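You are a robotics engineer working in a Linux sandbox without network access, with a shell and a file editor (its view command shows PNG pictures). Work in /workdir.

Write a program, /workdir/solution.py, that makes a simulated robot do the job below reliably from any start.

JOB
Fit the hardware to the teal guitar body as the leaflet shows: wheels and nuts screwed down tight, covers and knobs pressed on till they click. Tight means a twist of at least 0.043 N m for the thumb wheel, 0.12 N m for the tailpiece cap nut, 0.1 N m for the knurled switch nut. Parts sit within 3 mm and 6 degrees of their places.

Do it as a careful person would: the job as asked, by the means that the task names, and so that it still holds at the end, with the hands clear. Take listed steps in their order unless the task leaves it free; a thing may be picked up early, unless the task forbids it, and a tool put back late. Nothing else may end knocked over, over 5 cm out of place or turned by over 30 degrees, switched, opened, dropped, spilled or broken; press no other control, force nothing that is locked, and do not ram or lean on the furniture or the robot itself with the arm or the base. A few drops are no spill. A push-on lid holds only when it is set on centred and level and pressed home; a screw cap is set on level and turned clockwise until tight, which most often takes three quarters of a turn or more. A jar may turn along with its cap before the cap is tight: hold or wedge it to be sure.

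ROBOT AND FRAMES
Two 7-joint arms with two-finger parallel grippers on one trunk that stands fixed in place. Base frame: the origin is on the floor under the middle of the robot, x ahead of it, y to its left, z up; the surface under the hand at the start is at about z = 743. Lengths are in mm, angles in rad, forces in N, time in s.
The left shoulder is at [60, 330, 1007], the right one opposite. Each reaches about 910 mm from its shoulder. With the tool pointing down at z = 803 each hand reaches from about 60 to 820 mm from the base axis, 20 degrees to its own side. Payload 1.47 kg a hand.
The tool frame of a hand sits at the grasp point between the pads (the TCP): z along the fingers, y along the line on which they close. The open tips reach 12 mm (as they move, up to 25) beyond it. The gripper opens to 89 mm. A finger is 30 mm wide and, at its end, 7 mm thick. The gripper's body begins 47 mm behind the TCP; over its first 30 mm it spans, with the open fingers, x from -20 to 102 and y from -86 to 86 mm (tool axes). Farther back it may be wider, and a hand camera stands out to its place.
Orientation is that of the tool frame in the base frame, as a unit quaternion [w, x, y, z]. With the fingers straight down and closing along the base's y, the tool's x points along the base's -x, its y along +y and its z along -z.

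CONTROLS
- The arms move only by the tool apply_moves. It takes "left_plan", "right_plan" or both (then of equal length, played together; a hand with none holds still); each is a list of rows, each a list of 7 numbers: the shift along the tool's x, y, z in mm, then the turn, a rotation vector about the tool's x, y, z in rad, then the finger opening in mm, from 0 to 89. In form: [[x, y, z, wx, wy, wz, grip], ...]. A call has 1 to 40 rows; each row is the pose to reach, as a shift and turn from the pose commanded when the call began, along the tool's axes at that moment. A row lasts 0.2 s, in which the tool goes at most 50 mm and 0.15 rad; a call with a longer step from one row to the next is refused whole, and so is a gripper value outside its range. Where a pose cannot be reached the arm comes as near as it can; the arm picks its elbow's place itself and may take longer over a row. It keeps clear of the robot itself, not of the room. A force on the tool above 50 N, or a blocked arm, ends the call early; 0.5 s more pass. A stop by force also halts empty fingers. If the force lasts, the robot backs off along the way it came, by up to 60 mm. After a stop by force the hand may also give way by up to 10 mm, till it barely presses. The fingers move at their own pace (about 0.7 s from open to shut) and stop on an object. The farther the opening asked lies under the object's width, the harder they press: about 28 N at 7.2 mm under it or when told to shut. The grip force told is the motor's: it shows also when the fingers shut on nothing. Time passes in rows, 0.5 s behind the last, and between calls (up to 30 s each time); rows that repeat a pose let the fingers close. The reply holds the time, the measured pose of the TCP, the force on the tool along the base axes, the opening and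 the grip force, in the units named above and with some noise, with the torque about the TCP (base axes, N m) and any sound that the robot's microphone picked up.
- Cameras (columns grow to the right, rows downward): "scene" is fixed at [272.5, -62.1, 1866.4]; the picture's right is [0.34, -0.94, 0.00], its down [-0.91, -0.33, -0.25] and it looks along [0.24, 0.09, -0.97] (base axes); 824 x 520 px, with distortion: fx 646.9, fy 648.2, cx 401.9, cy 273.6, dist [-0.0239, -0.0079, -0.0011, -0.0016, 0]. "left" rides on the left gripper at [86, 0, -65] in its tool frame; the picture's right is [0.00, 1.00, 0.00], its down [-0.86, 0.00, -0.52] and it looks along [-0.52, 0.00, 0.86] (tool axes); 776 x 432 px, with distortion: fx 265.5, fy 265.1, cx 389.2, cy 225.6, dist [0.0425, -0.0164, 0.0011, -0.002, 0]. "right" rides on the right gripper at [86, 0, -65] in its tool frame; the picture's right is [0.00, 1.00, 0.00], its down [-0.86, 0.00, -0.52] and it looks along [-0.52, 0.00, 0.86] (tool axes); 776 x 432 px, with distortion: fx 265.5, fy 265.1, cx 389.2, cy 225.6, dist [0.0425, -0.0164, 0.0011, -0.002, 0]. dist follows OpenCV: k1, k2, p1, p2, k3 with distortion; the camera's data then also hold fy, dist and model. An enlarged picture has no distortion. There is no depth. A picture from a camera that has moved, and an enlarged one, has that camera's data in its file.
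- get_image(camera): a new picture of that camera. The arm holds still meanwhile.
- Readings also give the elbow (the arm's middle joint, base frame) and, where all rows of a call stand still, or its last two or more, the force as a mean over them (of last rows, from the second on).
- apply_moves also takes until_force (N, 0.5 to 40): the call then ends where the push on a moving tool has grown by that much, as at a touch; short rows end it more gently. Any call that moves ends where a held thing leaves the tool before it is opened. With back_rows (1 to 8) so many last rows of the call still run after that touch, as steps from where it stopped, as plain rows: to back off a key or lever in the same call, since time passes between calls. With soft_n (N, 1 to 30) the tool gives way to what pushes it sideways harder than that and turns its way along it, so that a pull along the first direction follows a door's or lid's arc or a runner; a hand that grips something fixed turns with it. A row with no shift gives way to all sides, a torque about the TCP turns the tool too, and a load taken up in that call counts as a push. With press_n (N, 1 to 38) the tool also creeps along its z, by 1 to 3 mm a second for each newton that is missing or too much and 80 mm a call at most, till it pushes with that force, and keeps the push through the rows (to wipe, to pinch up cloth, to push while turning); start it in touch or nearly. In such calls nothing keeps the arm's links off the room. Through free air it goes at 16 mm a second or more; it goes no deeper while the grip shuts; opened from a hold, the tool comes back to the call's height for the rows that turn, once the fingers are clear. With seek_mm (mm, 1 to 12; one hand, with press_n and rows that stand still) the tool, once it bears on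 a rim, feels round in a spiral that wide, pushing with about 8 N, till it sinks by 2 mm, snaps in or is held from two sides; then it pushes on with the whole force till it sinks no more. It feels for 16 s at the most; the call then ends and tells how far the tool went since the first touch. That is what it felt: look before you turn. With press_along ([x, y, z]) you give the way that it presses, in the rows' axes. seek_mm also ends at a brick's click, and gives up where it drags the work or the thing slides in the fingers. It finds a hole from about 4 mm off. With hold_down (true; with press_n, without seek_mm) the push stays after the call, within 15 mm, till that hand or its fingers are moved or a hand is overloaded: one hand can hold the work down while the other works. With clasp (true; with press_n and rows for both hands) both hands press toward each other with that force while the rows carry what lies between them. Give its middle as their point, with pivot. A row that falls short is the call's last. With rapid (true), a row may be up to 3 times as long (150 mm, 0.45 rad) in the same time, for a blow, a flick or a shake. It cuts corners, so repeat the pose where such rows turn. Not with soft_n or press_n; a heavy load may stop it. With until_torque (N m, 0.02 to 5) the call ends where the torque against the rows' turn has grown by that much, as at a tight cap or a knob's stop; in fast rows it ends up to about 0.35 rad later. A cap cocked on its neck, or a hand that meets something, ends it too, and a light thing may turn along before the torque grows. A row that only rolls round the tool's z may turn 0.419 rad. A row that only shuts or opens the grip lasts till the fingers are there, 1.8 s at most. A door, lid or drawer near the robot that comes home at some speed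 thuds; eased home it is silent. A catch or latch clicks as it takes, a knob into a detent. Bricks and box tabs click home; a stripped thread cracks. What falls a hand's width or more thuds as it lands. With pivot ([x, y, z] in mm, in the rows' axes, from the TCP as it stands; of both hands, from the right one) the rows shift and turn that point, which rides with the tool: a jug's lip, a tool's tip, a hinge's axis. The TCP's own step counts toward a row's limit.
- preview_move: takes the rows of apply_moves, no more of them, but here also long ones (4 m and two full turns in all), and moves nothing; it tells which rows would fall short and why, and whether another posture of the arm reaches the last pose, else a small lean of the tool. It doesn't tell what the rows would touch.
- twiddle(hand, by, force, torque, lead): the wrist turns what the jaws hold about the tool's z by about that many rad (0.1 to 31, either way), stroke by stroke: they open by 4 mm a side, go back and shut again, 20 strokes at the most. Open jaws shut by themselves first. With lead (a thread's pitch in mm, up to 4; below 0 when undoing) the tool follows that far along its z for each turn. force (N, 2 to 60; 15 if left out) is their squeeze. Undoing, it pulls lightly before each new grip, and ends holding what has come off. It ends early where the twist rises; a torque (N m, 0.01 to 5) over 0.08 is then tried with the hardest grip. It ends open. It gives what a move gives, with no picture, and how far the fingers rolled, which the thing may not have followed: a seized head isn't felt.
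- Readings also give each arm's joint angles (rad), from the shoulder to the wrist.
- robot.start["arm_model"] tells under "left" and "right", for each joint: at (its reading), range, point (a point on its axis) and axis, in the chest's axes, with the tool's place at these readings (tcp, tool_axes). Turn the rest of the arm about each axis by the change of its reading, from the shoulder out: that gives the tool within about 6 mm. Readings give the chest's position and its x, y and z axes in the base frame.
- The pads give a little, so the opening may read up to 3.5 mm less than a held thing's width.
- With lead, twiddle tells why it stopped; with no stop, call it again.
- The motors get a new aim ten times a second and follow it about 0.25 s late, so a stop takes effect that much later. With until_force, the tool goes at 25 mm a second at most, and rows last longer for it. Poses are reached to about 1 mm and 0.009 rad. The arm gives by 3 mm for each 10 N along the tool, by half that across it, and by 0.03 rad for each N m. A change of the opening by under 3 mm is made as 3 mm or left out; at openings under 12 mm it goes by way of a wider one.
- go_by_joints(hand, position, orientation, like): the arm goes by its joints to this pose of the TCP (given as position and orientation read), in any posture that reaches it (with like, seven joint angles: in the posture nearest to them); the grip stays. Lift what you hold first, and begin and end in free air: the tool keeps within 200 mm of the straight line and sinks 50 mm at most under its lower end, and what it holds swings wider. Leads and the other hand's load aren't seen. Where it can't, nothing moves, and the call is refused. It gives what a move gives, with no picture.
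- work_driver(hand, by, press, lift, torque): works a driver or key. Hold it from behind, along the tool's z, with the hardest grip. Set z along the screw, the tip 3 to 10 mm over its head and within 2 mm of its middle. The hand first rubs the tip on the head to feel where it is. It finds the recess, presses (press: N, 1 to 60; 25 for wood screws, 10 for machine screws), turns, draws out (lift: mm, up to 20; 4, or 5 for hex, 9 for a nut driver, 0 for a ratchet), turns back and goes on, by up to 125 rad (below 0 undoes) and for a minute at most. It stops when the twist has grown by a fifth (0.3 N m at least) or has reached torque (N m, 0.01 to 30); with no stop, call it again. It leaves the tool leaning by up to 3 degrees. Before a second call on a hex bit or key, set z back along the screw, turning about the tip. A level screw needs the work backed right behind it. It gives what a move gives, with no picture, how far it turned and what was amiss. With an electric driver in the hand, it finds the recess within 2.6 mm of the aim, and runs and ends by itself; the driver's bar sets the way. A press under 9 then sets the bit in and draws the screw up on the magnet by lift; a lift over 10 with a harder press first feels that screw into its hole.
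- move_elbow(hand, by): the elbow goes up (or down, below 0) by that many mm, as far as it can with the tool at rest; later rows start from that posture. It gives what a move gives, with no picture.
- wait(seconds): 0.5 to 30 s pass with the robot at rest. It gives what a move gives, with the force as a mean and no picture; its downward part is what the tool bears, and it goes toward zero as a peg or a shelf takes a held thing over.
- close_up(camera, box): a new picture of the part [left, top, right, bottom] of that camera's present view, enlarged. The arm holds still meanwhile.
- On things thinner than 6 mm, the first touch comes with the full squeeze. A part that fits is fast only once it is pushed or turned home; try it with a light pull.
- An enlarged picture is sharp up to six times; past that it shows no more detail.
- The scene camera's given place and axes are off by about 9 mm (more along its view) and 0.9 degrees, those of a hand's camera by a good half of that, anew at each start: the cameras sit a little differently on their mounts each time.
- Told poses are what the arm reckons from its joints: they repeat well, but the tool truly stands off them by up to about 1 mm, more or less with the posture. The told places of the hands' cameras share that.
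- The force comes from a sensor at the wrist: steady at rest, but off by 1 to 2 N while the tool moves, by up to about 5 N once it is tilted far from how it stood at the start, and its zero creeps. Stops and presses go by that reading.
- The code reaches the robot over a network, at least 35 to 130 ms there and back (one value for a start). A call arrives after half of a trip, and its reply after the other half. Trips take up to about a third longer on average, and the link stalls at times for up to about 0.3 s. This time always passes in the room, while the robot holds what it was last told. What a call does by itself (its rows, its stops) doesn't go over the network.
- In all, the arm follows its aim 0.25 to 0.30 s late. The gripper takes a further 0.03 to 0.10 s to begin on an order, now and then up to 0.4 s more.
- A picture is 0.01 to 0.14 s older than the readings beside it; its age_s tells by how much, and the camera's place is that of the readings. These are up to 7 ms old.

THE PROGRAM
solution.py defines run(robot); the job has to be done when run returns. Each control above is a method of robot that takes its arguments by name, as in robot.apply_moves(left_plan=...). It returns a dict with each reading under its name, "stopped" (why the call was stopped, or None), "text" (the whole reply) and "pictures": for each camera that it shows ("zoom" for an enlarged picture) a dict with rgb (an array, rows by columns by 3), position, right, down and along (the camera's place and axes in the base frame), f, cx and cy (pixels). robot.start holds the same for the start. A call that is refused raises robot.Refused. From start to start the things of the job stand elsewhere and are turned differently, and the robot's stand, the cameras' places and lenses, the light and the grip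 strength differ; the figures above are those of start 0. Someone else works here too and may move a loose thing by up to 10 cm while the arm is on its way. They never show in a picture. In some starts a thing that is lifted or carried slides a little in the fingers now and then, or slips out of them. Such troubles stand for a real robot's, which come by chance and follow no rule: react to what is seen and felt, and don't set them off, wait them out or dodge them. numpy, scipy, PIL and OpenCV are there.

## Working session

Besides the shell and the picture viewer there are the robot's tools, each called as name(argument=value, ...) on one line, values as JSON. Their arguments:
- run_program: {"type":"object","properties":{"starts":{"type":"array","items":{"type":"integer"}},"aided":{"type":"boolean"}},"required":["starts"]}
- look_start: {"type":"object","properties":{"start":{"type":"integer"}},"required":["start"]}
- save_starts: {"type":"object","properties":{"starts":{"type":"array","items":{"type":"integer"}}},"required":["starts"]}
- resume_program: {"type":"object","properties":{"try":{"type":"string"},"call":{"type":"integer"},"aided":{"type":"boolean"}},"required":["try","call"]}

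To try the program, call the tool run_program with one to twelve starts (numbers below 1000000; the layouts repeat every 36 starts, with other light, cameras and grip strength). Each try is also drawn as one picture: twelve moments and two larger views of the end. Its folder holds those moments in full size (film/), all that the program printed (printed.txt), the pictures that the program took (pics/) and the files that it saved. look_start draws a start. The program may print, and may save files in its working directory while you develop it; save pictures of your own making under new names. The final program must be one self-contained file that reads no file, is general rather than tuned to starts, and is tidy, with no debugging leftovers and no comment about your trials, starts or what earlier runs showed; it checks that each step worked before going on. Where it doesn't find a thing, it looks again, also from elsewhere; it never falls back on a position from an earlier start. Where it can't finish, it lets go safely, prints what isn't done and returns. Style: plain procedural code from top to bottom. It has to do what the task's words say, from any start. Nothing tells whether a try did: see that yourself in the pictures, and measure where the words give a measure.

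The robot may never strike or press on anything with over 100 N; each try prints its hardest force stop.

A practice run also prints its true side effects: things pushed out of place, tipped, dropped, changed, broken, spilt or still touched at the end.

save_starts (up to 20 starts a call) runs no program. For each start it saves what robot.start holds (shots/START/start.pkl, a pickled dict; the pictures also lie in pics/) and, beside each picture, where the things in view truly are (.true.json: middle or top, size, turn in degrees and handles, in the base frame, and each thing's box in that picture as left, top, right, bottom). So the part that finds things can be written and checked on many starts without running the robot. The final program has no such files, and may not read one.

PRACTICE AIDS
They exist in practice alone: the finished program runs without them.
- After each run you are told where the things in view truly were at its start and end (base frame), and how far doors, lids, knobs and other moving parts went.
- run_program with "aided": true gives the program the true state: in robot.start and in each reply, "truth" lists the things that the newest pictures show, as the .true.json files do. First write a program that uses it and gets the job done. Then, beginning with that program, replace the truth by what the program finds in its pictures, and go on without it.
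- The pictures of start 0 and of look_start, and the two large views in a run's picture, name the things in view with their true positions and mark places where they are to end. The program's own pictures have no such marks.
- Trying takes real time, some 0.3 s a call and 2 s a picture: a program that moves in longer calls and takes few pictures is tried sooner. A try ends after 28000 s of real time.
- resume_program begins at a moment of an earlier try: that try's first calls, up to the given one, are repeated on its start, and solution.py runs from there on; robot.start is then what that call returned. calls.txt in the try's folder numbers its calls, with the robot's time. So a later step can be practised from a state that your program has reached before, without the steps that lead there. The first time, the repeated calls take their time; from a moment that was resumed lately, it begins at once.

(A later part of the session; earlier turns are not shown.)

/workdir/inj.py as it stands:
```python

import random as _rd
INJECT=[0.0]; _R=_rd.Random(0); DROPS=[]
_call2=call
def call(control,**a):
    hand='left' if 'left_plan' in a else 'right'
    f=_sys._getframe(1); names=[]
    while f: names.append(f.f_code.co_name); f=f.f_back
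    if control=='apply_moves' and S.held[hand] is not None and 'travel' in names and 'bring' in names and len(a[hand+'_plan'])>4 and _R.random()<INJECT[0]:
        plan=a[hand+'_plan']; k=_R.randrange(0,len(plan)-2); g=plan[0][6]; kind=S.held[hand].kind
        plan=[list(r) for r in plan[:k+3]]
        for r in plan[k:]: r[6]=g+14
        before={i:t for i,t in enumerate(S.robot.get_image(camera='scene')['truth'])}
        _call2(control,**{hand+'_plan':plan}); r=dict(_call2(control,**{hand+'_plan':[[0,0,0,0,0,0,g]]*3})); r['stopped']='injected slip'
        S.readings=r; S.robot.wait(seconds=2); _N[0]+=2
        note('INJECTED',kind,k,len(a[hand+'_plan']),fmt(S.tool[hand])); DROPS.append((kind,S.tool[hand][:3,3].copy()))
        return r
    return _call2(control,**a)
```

```bash
cd /workdir && ls && wc -l p?.py log.py inj.py && cat mk
```

```text
__pycache__
cal0.py
cal1.py
cal2.py
cal3.py
dev.py
dims.py
ds.py
dv.py
e1.py
e10.py
e11.py
e12.py
e13.py
e14.py
e15.py
e16.py
e17.py
e2.py
e3.py
e4.py
e5.py
e6.py
e7.py
e8.py
e9.py
geo.py
inj.py
lay.py
ld.py
log.py
mk
old
outl.py
outl2.py
p1.py
p2.py
p3.py
p4.py
p5.py
p6.py
p7.py
p9.py
pics
runs
sh.py
shots
solution.py
st.py
start0
t1.py
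t10.py
t11.py
t12.py
t13.py
t14.py
t15.py
t16.py
t17.py
t18.py
t19.py
t2.py
t20.py
t21.py
t22.py
t23.py
t3.py
t4.py
t5.py
t6.py
t7.py
t8.py
t9.py
tmp
tools.py
tr
  315 p1.py
  241 p2.py
  448 p3.py
  144 p4.py
  232 p5.py
  348 p6.py
   89 p7.py
  133 p9.py
   69 log.py
   18 inj.py
 2037 total
#!/bin/bash
cd /workdir; cat p1.py p2.py p3.py p4.py $(ls p5.py p6.py p7.py 2>/dev/null) p9.py "$@" > solution.py && python3 -m py_compile solution.py
```

```bash
cd /workdir && cat p1.py p2.py
```

```text
"""Fit the hardware to the teal guitar body, in the leaflet's order.

Every thing is a small edge model. The hand cameras find it by matching that model, first in a
picture flattened onto the table, then in close-ups. Poses are 4 x 4 matrices; mm, rad, N.
"""
from itertools import cycle
from types import SimpleNamespace as Bag

import cv2
import numpy as np
from numpy.linalg import inv, norm, pinv
from scipy import fft
from scipy.optimize import least_squares, linprog
from scipy.spatial.transform import Rotation

UP = np.array([0.0, 0.0, 1.0])


# ---------------------------------------------------------------- geometry

def unit(v):
    return v / np.maximum(norm(v, axis=-1, keepdims=True), 1e-12)


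def wrap(angle):
    return (angle + np.pi) % (2 * np.pi) - np.pi


def frame(place=(0, 0, 0), turn=(0, 0, 0)):
    T = np.eye(4)
    T[:3, :3] = cv2.Rodrigues(np.array(turn, float))[0]
    T[:3, 3] = place
    return T


def level(place, yaw=0.0):
    return frame(place, (0, 0, yaw))


def shifted(T, by):
    return frame(by) @ T


def apply(T, points):
    return np.asarray(points, float) @ T[:3, :3].T + T[:3, 3]


def turn_of(R):
    return Rotation.from_matrix(R[:3, :3]).as_rotvec()


def yaw_of(T):
    return np.arctan2(-T[0, 1], T[1, 1])


def tilt_of(T):
    return np.arccos(min(1.0, abs(T[2, 2])))


def apart(A, B):
    """Distance between two poses, seen from above."""
    return norm(A[:2, 3] - B[:2, 3])


def circle(radius=1.0, corners=32):
    a = np.arange(corners) * 2 * np.pi / corners
    return radius * np.c_[np.cos(a), np.sin(a)]


def oblong(length, width, corner=0.0):
    out = []
    for k, (sx, sy) in enumerate([(1, 1), (-1, 1), (-1, -1), (1, -1)]):
        for a in (k + np.linspace(0, 1, 5 if corner else 1)) * np.pi / 2:
            out.append([sx * (length / 2 - corner) + corner * np.cos(a),
                        sy * (width / 2 - corner) + corner * np.sin(a)])
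    return np.array(out)


# ---------------------------------------------------------------- edge models
# A shape has convex solids that hide things, and edge samples: point, direction, the normals of the two
# faces that meet there, whether it is a crease or shows only as a silhouette, and whether it is telling.
# Telling edges border a face that looks upward; those show best, also on bright metal.

def samples(a, b, face1, face2, crease, spacing):
    n = max(1, round(norm(b - a) / spacing))
    telling = max(face1[2], face2[2]) > 0.4
    return [[*(a + (b - a) * (i + 0.5) / n), *unit(b - a), *face1, *face2, crease, telling] for i in range(n)]


def loft(outline, levels, at=(0, 0), rims=None, spacing=2.0):
    """An outline swept upward through (scale, z) levels; rims lists the levels with a clear edge."""
    rings = [np.c_[outline * scale + at, np.full(len(outline), z)] for scale, z in levels]
    n = len(outline)
    edges, solids, faces = [], [], [np.tile(-UP, (n, 1))]
    for low, high in zip(rings, rings[1:]):
        side = unit(np.cross(np.roll(low, -1, 0) - low, high - low))
        faces.append(side)
        solids.append(np.r_[np.c_[side, (side * low).sum(1)], [[0, 0, 1, high[0, 2]], [0, 0, -1, -low[0, 2]]]])
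        for i in range(n):
            edges += samples(low[i], high[i], side[i - 1], side[i], False, spacing)
    faces.append(np.tile(UP, (n, 1)))
    for k in range(len(rings)) if rims is None else rims:
        for i in range(n):
            edges += samples(rings[k][i], rings[k][(i + 1) % n], faces[k][i], faces[k + 1][i], True, spacing)
    return Bag(edges=np.array(edges), solids=solids)


def turned(levels, at=(0, 0), rims=None):
    return loft(circle(corners=32 if levels[0][0] > 5 else 16), levels, at, rims)


def block(length, width, bottom, top, at=(0, 0), corner=0.0, rims=None, spacing=2.0):
    return loft(oblong(length, width, corner), [(1, bottom), (1, top)], at, rims, spacing)


def mark(outline, z, at=(0, 0), spacing=2.0):
    """A line drawn on a level face, or the mouth of a hole in it."""
    ring = np.c_[outline + at, np.full(len(outline), z)]
    edges = [e for a, b in zip(ring, np.roll(ring, -1, 0)) for e in samples(a, b, UP, UP, True, spacing)]
    return Bag(edges=np.array(edges), solids=[])


def hole(radius, z, at=(0, 0)):
    return mark(circle(radius, 32 if radius > 5 else 16), z, at)


def joined(*shapes):
    return Bag(edges=np.concatenate([s.edges for s in shapes]), solids=[p for s in shapes for p in s.solids])


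def carried(shape, T):
    edges = shape.edges.copy()
    edges[:, :12] = (edges[:, :12].reshape(-1, 4, 3) @ T[:3, :3].T).reshape(-1, 12)
    edges[:, :3] += T[:3, 3]
    normals = [s[:, :3] @ T[:3, :3].T for s in shape.solids]
    return Bag(edges=edges, solids=[np.c_[n, s[:, 3] + n @ T[:3, 3]] for n, s in zip(normals, shape.solids)])


def hump(length, width, bottom, top):
    """Half of an oval bar that lies along x."""
    a = np.linspace(0, np.pi, 9)
    section = np.c_[-bottom - (top - bottom) * np.sin(a), width / 2 * np.cos(a)]
    shape = carried(loft(section, [(1, -length / 2), (1, length / 2)]), frame(turn=(0, np.pi / 2, 0)))
    shape.edges[:, 13] = shape.edges[:, [8, 11]].max(1) > 0.4
    return shape


# ---------------------------------------------------------------- the things of the job
# A part's origin is the middle of its underside, with x along its length.

STRINGS = np.arange(6) - 2.5
KNOB = joined(turned([(12.5, 0), (12.45, 12.4), (10.2, 14.1)], rims=(0, 1)), hole(7.05, 14.1))
PARTS = {
    "thumb wheel": Bag(
        length=19, width=19, height=7, face=7,
        shape=joined(turned([(9.3, 3), (9.3, 7)]), hole(2.2, 7))),
    "saddle bridge": Bag(
        length=88, width=13, height=12, face=8.5,
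        shape=joined(block(87.9, 12.8, 0, 8.4), hole(2.67, 8.4, (-37, 0)), hole(2.67, 8.4, (37, 0)),
                     *[loft(oblong(8.9, 6), [(1, 8.4), ((1, 0.15), 12)], (10.35 * k, 0)) for k in STRINGS])),
    "tailpiece": Bag(
        length=102, width=18, height=12, face=4.8,
        shape=joined(block(101.9, 17.9, 0, 4.8), hole(4.75, 4.8, (-41, 0)), hole(4.75, 4.8, (41, 0)), hump(60, 18.4, 4.8, 11.6))),
    "cap nut": Bag(
        length=17, width=17, height=15, face=13,
        shape=turned([(8.4, 0), (8.5, 13)])),
    "switch ring": Bag(
        length=33, width=33, height=1.7, face=1.7,
        shape=joined(turned([(16.55, 0), (16.55, 1.7)], rims=(1,)), hole(6.38, 1.7))),
    "switch nut": Bag(
        length=19.5, width=19.5, height=6.1, face=6.1,
        shape=joined(turned([(9.55, 0), (9.55, 6.1)], rims=(1,)), hole(6.3, 6.1))),
    "pickup": Bag(
        length=85, width=35, height=23, face=21.5,
        shape=joined(Bag(edges=np.zeros((0, 14)), solids=block(84, 34, 0, 8).solids),
                     block(80.1, 29, 19.7, 20.7, rims=(1,)), *[hole(2.35, 23, (10 * k, 0)) for k in STRINGS])),
    "cover": Bag(
        length=86, width=35.2, height=14, face=14,
        shape=joined(block(86, 35.2, 0, 14, corner=5), *[hole(2.44, 14, (10 * k, 0)) for k in STRINGS])),
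    "gold knob": Bag(length=25, width=25, height=14.1, face=13.3, shape=KNOB),
    "black knob": Bag(length=25, width=25, height=14.1, face=13.3, shape=KNOB),
}

KINDS = list(PARTS)

# The body's origin is the middle of the bridge cavity's mouth, with y toward the tail.
BODY_HEIGHT = 45.4
OUTLINE = np.array([
    (0, 231), (-45, 229), (-89, 220), (-120, 201), (-140, 178), (-153, 150), (-160, 112), (-157, 80),
    (-145, 52), (-127, 25), (-108, -3), (-100, -30), (-104, -58), (-118, -92), (-126, -125), (-120, -148),
    (-104, -161), (-88, -158), (-75, -139), (-60, -129), (-45, -133), (-39, -150), (-37, -172), (-28, -185),
    (0, -188), (28, -185), (37, -172), (41, -153), (52, -147), (68, -152), (77, -172), (84, -193),
    (98, -197), (115, -191), (126, -170), (130, -143), (125, -112), (106, -63), (103, -40), (115, -7),
    (130, 15), (146, 42), (156, 68), (160, 100), (158, 126), (150, 158), (131, 188), (100, 208), (67, 222)], float)
POSTS = [(-37, 53), (37, 53)]
STUDS = [(-41, 105), (41, 105)]
POTS = [(-72, 186), (-107, 148), (-118, 99), (-105, 50)]
CAVITIES = [(0, 0), (0, -90)]
CAVITY, CAVITY_DEPTH = (85.9, 35.6), 10
SWITCH = (82, -94)
CLEARINGS = [(45, 172), (100, 115), (0, 170), (95, 40)]  # bare stretches of the top, where a part can be laid aside
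FITTINGS = {
    **{at: turned([(2, 0), (2, 6.7), (1.7, 6.9), (1.7, 17.8), (0.7, 19)], at, (0, 2, 3, 4)) for at in POSTS},
    **{at: joined(turned([(7.2, 0), (7.2, 1.6), (6.4, 2.3)], at, (1,)),
                  turned([(4, 2.3), (4, 13.2), (3, 16)], at, (2,))) for at in STUDS},
    **{at: joined(loft(circle(corners=6), [(6.8, 0), (6.8, 1.25), (6.13, 2.3)], at, (1,)),
                  turned([(3, 2.3), (3, 10.3), (1.87, 11.6)], at, (1,))) for at in POTS},
    **{at: mark(oblong(*CAVITY), 0, at) for at in CAVITIES},
    SWITCH: joined(turned([(6, 0), (6, 6.8), (4.5, 8.5)], SWITCH, (1, 2)),
                   turned([(2, 8.5), (2, 14), (3.5, 24), (3.5, 28.4), (1.5, 30)], SWITCH, (3,))),
}
NECK_POCKET = mark(oblong(54, 45), 0, (0, -153.5))

# Grips: the width between the pads, and how low and how high above the underside the finger tips may be.
GRIPS = {
    "thumb wheel": Bag(width=18.6, low=1.2, high=4.4),
    "saddle bridge": Bag(width=12.8, low=1.5, high=5),
    "tailpiece": Bag(width=17.9, low=1, high=2.8),
    "cap nut": Bag(width=16.9, low=4, high=8.5),
    "switch ring": Bag(width=33.1, low=-2.2, high=0.8),
    "switch nut": Bag(width=19.1, low=0.8, high=3.4),
    "pickup": Bag(width=29, low=14, high=16.5),
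    "cover": Bag(width=35.2, low=4.5, high=9.5),
    "gold knob": Bag(width=25, low=4, high=8.5),
    "black knob": Bag(width=25, low=4, high=8.5),
}


# A part that has fallen may lie on its side or on its head. Each such way to lie is a kind of its own.
OVERTURNED = frame(turn=(np.pi, 0, 0))
UNDERSIDES = {  # as they look with the part on its head, with z from the underside
    "thumb wheel": joined(turned([(4.5, -3), (4.5, 0)]), hole(2.2, 0)),
    "saddle bridge": joined(hole(2.57, 0, (-37, 0)), hole(2.57, 0, (37, 0))),
    "tailpiece": joined(hole(4.65, 0, (-41, 0)), hole(4.65, 0, (41, 0))),
    "cap nut": hole(4.3, 0),
    "switch nut": hole(6.3, 0),
    "pickup": block(85, 35, -8, 0),
    "cover": mark(oblong(82, 31.2, 3), 0),
    "gold knob": hole(3.2, 0),
    "black knob": hole(3.2, 0),
}


def add_way_to_lie(kind, on):
    """On its side, a round part has its top toward +x, a long one toward +y."""
    part = PARTS[kind]
    if on == "head":
        size, rest = (part.length, part.width, part.height), shifted(OVERTURNED, part.height * UP)
    elif part.length == part.width:
        size, rest = (part.height, part.width, part.width), frame((-part.height / 2, 0, part.width / 2), (0, np.pi / 2, 0))
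    else:
        size, rest = (part.length, part.height, part.width), frame((0, -part.height / 2, part.width / 2), (-np.pi / 2, 0, 0))
    shape = carried(joined(part.shape, carried(UNDERSIDES[kind], OVERTURNED)), rest)
    shape.edges[:, 13] = shape.edges[:, [8, 11]].max(1) > 0.4 if on == "head" else shape.edges[:, 2] > 2
    face = size[2] / 2 if on == "side" and size[0] < 50 else size[2] - 3 * (kind == "thumb wheel")
    PARTS[f"{kind} on its {on}"] = Bag(length=size[0], width=size[1], height=size[2], face=face, shape=shape,
                                       upright=kind, rest=rest)
    GRIPS[f"{kind} on its {on}"] = Bag(width=size[1] if on == "side" and size[0] > 50 else GRIPS[kind].width,
                                       low=max(0.5, face - (8 if size[0] < 50 else 5)), high=face - 2)


for name in KINDS:
    PARTS[name].upright, PARTS[name].rest = name, np.eye(4)
for name in UNDERSIDES:
    for way in ("side",) if name == "switch nut" else ("side", "head"):
        add_way_to_lie(name, way)


def steps(kind, places, entry, taken, home, thread=None, clicks=False):
    """Heights of the part's underside: where it meets its seat, under which the seat has taken it, and at home."""
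    return [Bag(kind=kind, at=at, entry=entry, taken=taken, home=home, thread=thread, clicks=clicks) for at in places]


# A thread's floor is the least height above the body at which the finger tips begin a turn.
STEPS = [
    *steps("thumb wheel", POSTS, 19, 6, 0.4, thread=Bag(lead=0.7, turns=5, torque=0.11, floor=2.3)),
    *steps("saddle bridge", [(0, 53)], 19, 10, 7.7),
    *steps("tailpiece", [(0, 105)], 16, 4.5, 2.5),
    *steps("cap nut", STUDS, 16, 16.8, 7.2, thread=Bag(lead=1.25, turns=7, torque=0.18, floor=16.6)),
    *steps("switch ring", [SWITCH], 30, 6.5, 0.2),
    *steps("switch nut", [SWITCH], 30, 9.5, 1.7, thread=Bag(lead=1, turns=6, torque=0.16, floor=3.6)),
    *steps("pickup", CAVITIES, 0, -7.5, -9.6),
    *steps("cover", CAVITIES, 13, 7, 0.3, clicks=True),
    *[step for kind, at in zip(("black knob", "gold knob") * 2, POTS) for step in steps(kind, [at], 11.6, 6, 2.3, clicks=True)],
]

MAT = Bag(length=343, width=469, height=3, shape=mark(oblong(343, 469), 3, spacing=8))
BOARD = Bag(length=118, width=98, height=8, shape=mark(oblong(118, 98), 8, spacing=3))
PEGS = [(x, y) for x in (-42, -4.3, 4.3, 42) for y in (-26.3, 26.3)]
LEAFLET = Bag(width=423, height=301, lean=0.51)


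# ---------------------------------------------------------------- the gripper

def tip_reach(opening):
    """How far the finger tips reach beyond the TCP; they swing on 55 mm links."""
    return np.sqrt(55 ** 2 - (opening / 2 - 8.935) ** 2) - 30.04


def gripper_boxes(opening):
    """Boxes (x0, x1, y0, y1, z0, z1) in the tool frame: both fingers first, then hand, camera and wrist."""
    y, tip = opening / 2, tip_reach(opening)
    finger = [(-12.5, 12.5, y, y + 7, tip - 43, tip), (-16, 16, y, y + 7, tip - 43, tip - 2.5),
              (-8, 8, y, y + 13, tip - 43, tip - 9), (-10, 10, y, y + 24, tip - 58, tip - 40),
              (-12, 12, y, y + 42, tip - 100, tip - 56)]
    mirrored = [(x0, x1, -y1, -y0, z0, z1) for x0, x1, y0, y1, z0, z1 in finger]
    return finger + mirrored + [(-26, 26, -48, 48, -120, -47), (-52, -26, -20, 20, -120, -63),
                                (26, 106, -18, 18, -100, -47), (-55, 55, -55, 55, -270, -120)]


def finger_solids(tool, opening):
    """The fingers, a little fat, as they hide things from their hand's camera."""
    boxes = [block(x1 - x0 + 1, y1 - y0 + 0.6, z0, z1 + 0.5, ((x0 + x1) / 2, (y0 + y1) / 2), spacing=99)
             for x0, x1, y0, y1, z0, z1 in gripper_boxes(opening)[:10]]
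    return carried(joined(*boxes), tool).solids


# ---------------------------------------------------------------- pictures

def view_of(picture):
    """A picture made ready for matching."""
    rgb, f = picture["rgb"], picture["f"]
    if "dist" in picture:
        K = np.array([[f, 0, picture["cx"]], [0, picture["fy"], picture["cy"]], [0, 0, 1]])
        square = K.copy()
        square[1, 1] = f
        rgb = cv2.undistort(rgb, K, np.array(picture["dist"]), None, square)
    told = frame(picture["position"], turn_of(np.c_[picture["right"], picture["down"], picture["along"]]))
    tones = cv2.GaussianBlur(np.sqrt(rgb.astype(np.float32) + 8), (0, 0), 1.0 if f > 400 else 0.7)
    return Bag(rgb=rgb, tones=tones, told=told, camera=told, f=f, blockers=[],
               centre=np.array([picture["cx"], picture["cy"]]), size=np.array(rgb.shape[1::-1]))


def project(view, points):
    q = apply(inv(view.camera), points)
    return q[..., :2] / np.maximum(q[..., 2:], 1.0) * view.f + view.centre


def in_picture(view, pixels, border=5):
    return ((pixels > border) & (pixels < view.size - border)).all(-1)


def sample(image, pixels):
    pixels = np.clip(pixels, -9999, 9999).astype(np.float32)
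    return cv2.remap(image, pixels[..., 0], pixels[..., 1], cv2.INTER_LINEAR, borderMode=cv2.BORDER_REPLICATE)


def hidden(points, eye, solids):
    out = np.zeros(len(points), bool)
    for planes in solids:
        gap = planes[:, 3] - 0.05 - points @ planes[:, :3].T
        rate = (eye - points) @ planes[:, :3].T
        t = gap / np.where(abs(rate) < 1e-9, 1e-9, rate)
        out |= np.where(rate < 0, t, 0).max(1) < np.where(rate >= 0, t, 1).min(1).clip(max=1)
    return out


def unblocked(view):
    """Which pixels the fingers leave free."""
    u, v = np.meshgrid(*(np.arange(2, n, 4) for n in view.size))
    rays = np.stack([u - view.centre[0], v - view.centre[1], np.full(u.shape, view.f)], -1) * 200 / view.f
    blocked = hidden(apply(view.camera, rays.reshape(-1, 3)), view.camera[:3, 3], view.blockers).reshape(u.shape)
    return cv2.resize(cv2.dilate(blocked.astype(np.uint8), np.ones((5, 5))), tuple(view.size)) == 0


def facing_edges(view, shape, T):
    """The edge samples of a shape at T that it turns to the camera, in the shape's own frame."""
    edges, eye = shape.edges, apply(inv(T), view.camera[:3, 3])
    ray = eye - edges[:, :3]
    front1, front2 = (ray * edges[:, 6:9]).sum(1) > 0, (ray * edges[:, 9:12]).sum(1) > 0
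    edges = edges[np.where(edges[:, 12] > 0, front1 | front2, front1 ^ front2)]
    return edges[~hidden(edges[:, :3], eye, shape.solids)]


def seen_edges(view, shape, T):
    """Those of the facing edges that lie in the picture and behind nothing."""
    edges = facing_edges(view, shape, T)
    edges = edges[in_picture(view, project(view, apply(T, edges[:, :3])))]
    return edges[~hidden(apply(T, edges[:, :3]), view.camera[:3, 3], view.blockers)]


def telling(edges):
    return edges[edges[:, 13] > 0]


def outline_in(view, edges, T):
    """Pixels and picture normals of edge samples."""
    pixels = project(view, apply(T, edges[:, :3]))
    along = unit(project(view, apply(T, edges[:, :3] + 0.1 * edges[:, 3:6])) - pixels)
    return pixels, along[:, ::-1] * [1, -1]


def nearest_edges(view, pixels, normals, reach):
    """For each pixel: how far along its normal the likeliest picture edge lies, and a weight for it."""
    steps = np.arange(-reach - 1, reach + 1.01, 0.5)
    line = pixels[:, None] + steps[None, :, None] * normals[:, None]
    sideways = normals[:, None, ::-1] * [1, -1]
    profile = sum(sample(view.tones, line + k * sideways) for k in (-1.5, 0, 1.5)) / 3
    slope, steps = norm(profile[:, 2:] - profile[:, :-2], axis=2), steps[1:-1]
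    middle = slope[:, 1:-1]
    peak = (middle >= slope[:, :-2]) & (middle > slope[:, 2:])
    k = np.argmax(peak * np.sqrt(middle) * np.exp(-0.7 * (steps[1:-1] / reach) ** 2), 1) + 1
    i = np.arange(len(pixels))
    a, b, c = slope[i, k - 1], slope[i, k], slope[i, k + 1]
    offset = steps[k] + np.clip(0.25 * (a - c) / np.minimum(a - 2 * b + c, -1e-6), -0.5, 0.5)
    return offset, np.clip((b * peak[i, k - 1] - 0.1) / 0.25, 0, 1)


def edge_field(tones, blur):
    """Edge direction as a doubled angle (so dark-to-light equals light-to-dark), of length 1 where clear."""
    gx, gy = cv2.Scharr(tones, -1, 1, 0, scale=1 / 32), cv2.Scharr(tones, -1, 0, 1, scale=1 / 32)
    xx, yy, xy = (cv2.GaussianBlur((a * b).sum(2), (0, 0), blur) for a, b in ((gx, gx), (gy, gy), (gx, gy)))
    return ((xx - yy + 2j * xy) / (xx + yy + 0.05 / blur)).astype(np.complex64)


# ---------------------------------------------------------------- matching

def flattened(view, z, box, cell):
    """The picture laid onto the plane at z (rows along x, columns along y), and where it is valid."""
    x, y = np.meshgrid(np.arange(box[0], box[1], cell), np.arange(box[2], box[3], cell), indexing="ij")
    points = np.stack([x, y, np.full(x.shape, z)], -1)
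    pixels = project(view, points)
    coarse = points[::4, ::4]
    blocked = hidden(coarse.reshape(-1, 3), view.camera[:3, 3], view.blockers).reshape(coarse.shape[:2])
    blocked = cv2.resize(cv2.dilate(blocked.astype(np.uint8), np.ones((3, 3))), x.shape[::-1])
    return Bag(view=view, z=z, origin=points[0, 0, :2], cell=cell, pixels=pixels,
               valid=in_picture(view, pixels, 3) & (blocked == 0))


def spectrum_of(flat):
    if not hasattr(flat, "spectrum"):
        field = edge_field(sample(flat.view.tones, flat.pixels), 0.8) * flat.valid
        flat.spectrum = fft.fft2(field, [fft.next_fast_len(n + 40) for n in field.shape])
    return flat.spectrum


def cast(view, shape, T, face):
    """The telling edges that a shape at T turns to the camera, cast from there onto the level of face."""
    edges, eye = telling(facing_edges(view, shape, T)), apply(inv(T), view.camera[:3, 3])
    a, b = (eye + (p - eye) * (eye[2] - face) / (eye[2] - p[:, 2:]) for p in (edges[:, :3], edges[:, :3] + edges[:, 3:6]))
    return np.c_[a, unit(b - a)]


def candidates(flat, shape, face, yaws, count, least, around=None):
    """Poses at which the shape's telling edges, lying face above the plane, match best.

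    A shape without a flat top is matched as it would look if it lay around that place.
    """
    spectrum, eye = spectrum_of(flat), flat.view.camera[:3, 3]
    grow = (eye[2] - flat.z) / (eye[2] - flat.z - face)
    edges = telling(shape.edges[(shape.edges[:, 12] > 0) & (abs(shape.edges[:, 2] - face) < 2)])
    rows, columns = flat.valid.shape
    best, best_yaw = np.zeros((rows, columns), np.float32), np.zeros((rows, columns))
    for yaw in yaws:
        if around is not None:
            edges = cast(flat.view, shape, level((*around, flat.z), yaw), face)
        spin = np.exp(1j * yaw)
        at = (edges[:, 0] + 1j * edges[:, 1]) * spin * grow / flat.cell
        kernel = np.zeros(spectrum.shape, np.complex64)
        np.add.at(kernel, (np.rint(at.real).astype(int) % kernel.shape[0], np.rint(at.imag).astype(int) % kernel.shape[1]),
                  np.conj((edges[:, 3] + 1j * edges[:, 4]) * spin) ** 2 / len(edges))
        score = fft.ifft2(spectrum * np.conj(fft.fft2(kernel))).real[:rows, :columns]
        best_yaw[score > best] = yaw
        best = np.maximum(best, score)
    window = 2 * round(6 / flat.cell) + 1
    peaks = np.argwhere((best > least) & (best == cv2.dilate(best, np.ones((window, window)))))
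    found = []
    for i, j in sorted(peaks, key=lambda p: -best[p[0], p[1]])[:count]:
        place = eye[:2] + (flat.origin + flat.cell * np.array([i, j]) - eye[:2]) / grow
        found.append((float(best[i, j]), level((*place, flat.z), best_yaw[i, j])))
    return found


def best_of(view, shape, poses, blur):
    """The pose, of many alike, at which the shape's telling edges match the picture best."""
    middle = poses[len(poses) // 2]
    edges = telling(seen_edges(view, shape, middle))
    if len(edges) < 8:
        return middle
    edges = edges[::1 + len(edges) // 150]
    normals = outline_in(view, edges, middle)[1]
    field = edge_field(view.tones, blur)
    pixels = project(view, edges[:, :3] @ poses[:, :3, :3].transpose(0, 2, 1) + poses[:, None, :3, 3])
    inside = in_picture(view, pixels)
    pixels = np.where(inside[..., None], pixels, 0).round().astype(int)
    match = (field[pixels[..., 1], pixels[..., 0]] * (normals[:, 0] - 1j * normals[:, 1]) ** 2).real
    return poses[np.argmax((match * inside).sum(1))]


def equations(view, edges, T, reach):
    """Picture misfit of the edges, its weights, and its derivatives by T's and the camera's own small motions."""
    pixels, normals = outline_in(view, edges, T)
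    offset, weight = nearest_edges(view, pixels, normals, reach)
    to_camera = inv(view.camera) @ T
    q = apply(to_camera, edges[:, :3])
    by_point = np.c_[normals, -(normals * q[:, :2]).sum(1) / q[:, 2]] * view.f / q[:, 2:]
    by_shift = by_point @ to_camera[:3, :3]
    return offset, weight, np.c_[by_shift, np.cross(edges[:, :3], by_shift), -by_point, -np.cross(q, by_point)]


def fit(views, shape, T, slack, reaches, expected=None, mount_slack=None):
    """Settle T on the edges of the views, searching them within each of reaches (mm) in turn.

    slack (mm and rad, in the shape's axes) tells how far T may well lie from expected. With mount_slack the
    camera's mount is settled too, and the views' cameras are corrected.
    """
    expected = T if expected is None else expected
    stiffness = 1 / np.r_[slack, [1e-6] * 6 if mount_slack is None else mount_slack] ** 2
    for k, reach in enumerate(reaches):
        if k % 3 == 0:
            shown = [seen_edges(view, shape, T) for view in views]
        rows, spreads = [], []
        for view, edges in zip(views, shown):
            if len(edges):
                pixels = max(2.5, reach * view.f / np.median(apply(inv(view.camera) @ T, edges[:, :3])[:, 2]))
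                rows.append(equations(view, edges, T, pixels))
                spreads.append(np.full(len(edges), max(0.7, pixels / 5)))
        if not rows:
            break
        offset, weight, slopes = (np.concatenate(column) for column in zip(*rows))
        spread = np.concatenate(spreads)
        strays = [inv(expected) @ T, inv(views[0].told) @ views[0].camera]
        stray = np.concatenate([np.r_[S[:3, 3], turn_of(S)] for S in strays])
        if mount_slack is None:
            stray[6:] = 0
        step = np.zeros(12)
        for width in (4, 3, 2, 1.5, 1, 1, 1):
            w = weight / (1 + ((offset - slopes @ step) / (spread * width)) ** 2) / 2.5 ** 2
            step = np.linalg.solve(slopes.T @ (slopes * w[:, None]) + np.diag(stiffness),
                                   slopes.T @ (w * offset) - stiffness * stray)
        T = T @ frame(step[:3], step[3:6])
        if mount_slack is not None:
            for view in views:
                view.camera = view.camera @ frame(step[6:9], step[9:])
    return T


def agreement(view, shape, T):
    """The share of the shape's telling edges in view that lie on picture edges, and how many are in view.

    Edges that run lengthwise and crosswise count alike, so that a mere line does not pass for a bar.
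    """
    edges = telling(seen_edges(view, shape, T))
    if len(edges) < 8:
        return 0.0, 0
    pixels, normals = outline_in(view, edges, T)
    tolerance = max(1.0, 0.25 * view.f / norm(view.camera[:3, 3] - T[:3, 3]))
    offset, weight = nearest_edges(view, pixels, normals, 1.5 * tolerance + 1)
    met, lengthwise = weight * (abs(offset) < tolerance), abs(edges[:, 3]) > abs(edges[:, 4])
    shares = [(met[group].sum() + 3 * met.mean()) / (group.sum() + 3) for group in (lengthwise, ~lengthwise)]
    return float(np.sqrt(shares[0] * shares[1])), len(edges)


def colour_at(view, T, points):
    pixels = project(view, apply(T, points))
    return np.median(sample(view.rgb, pixels[None])[0], axis=0).astype(float)
```

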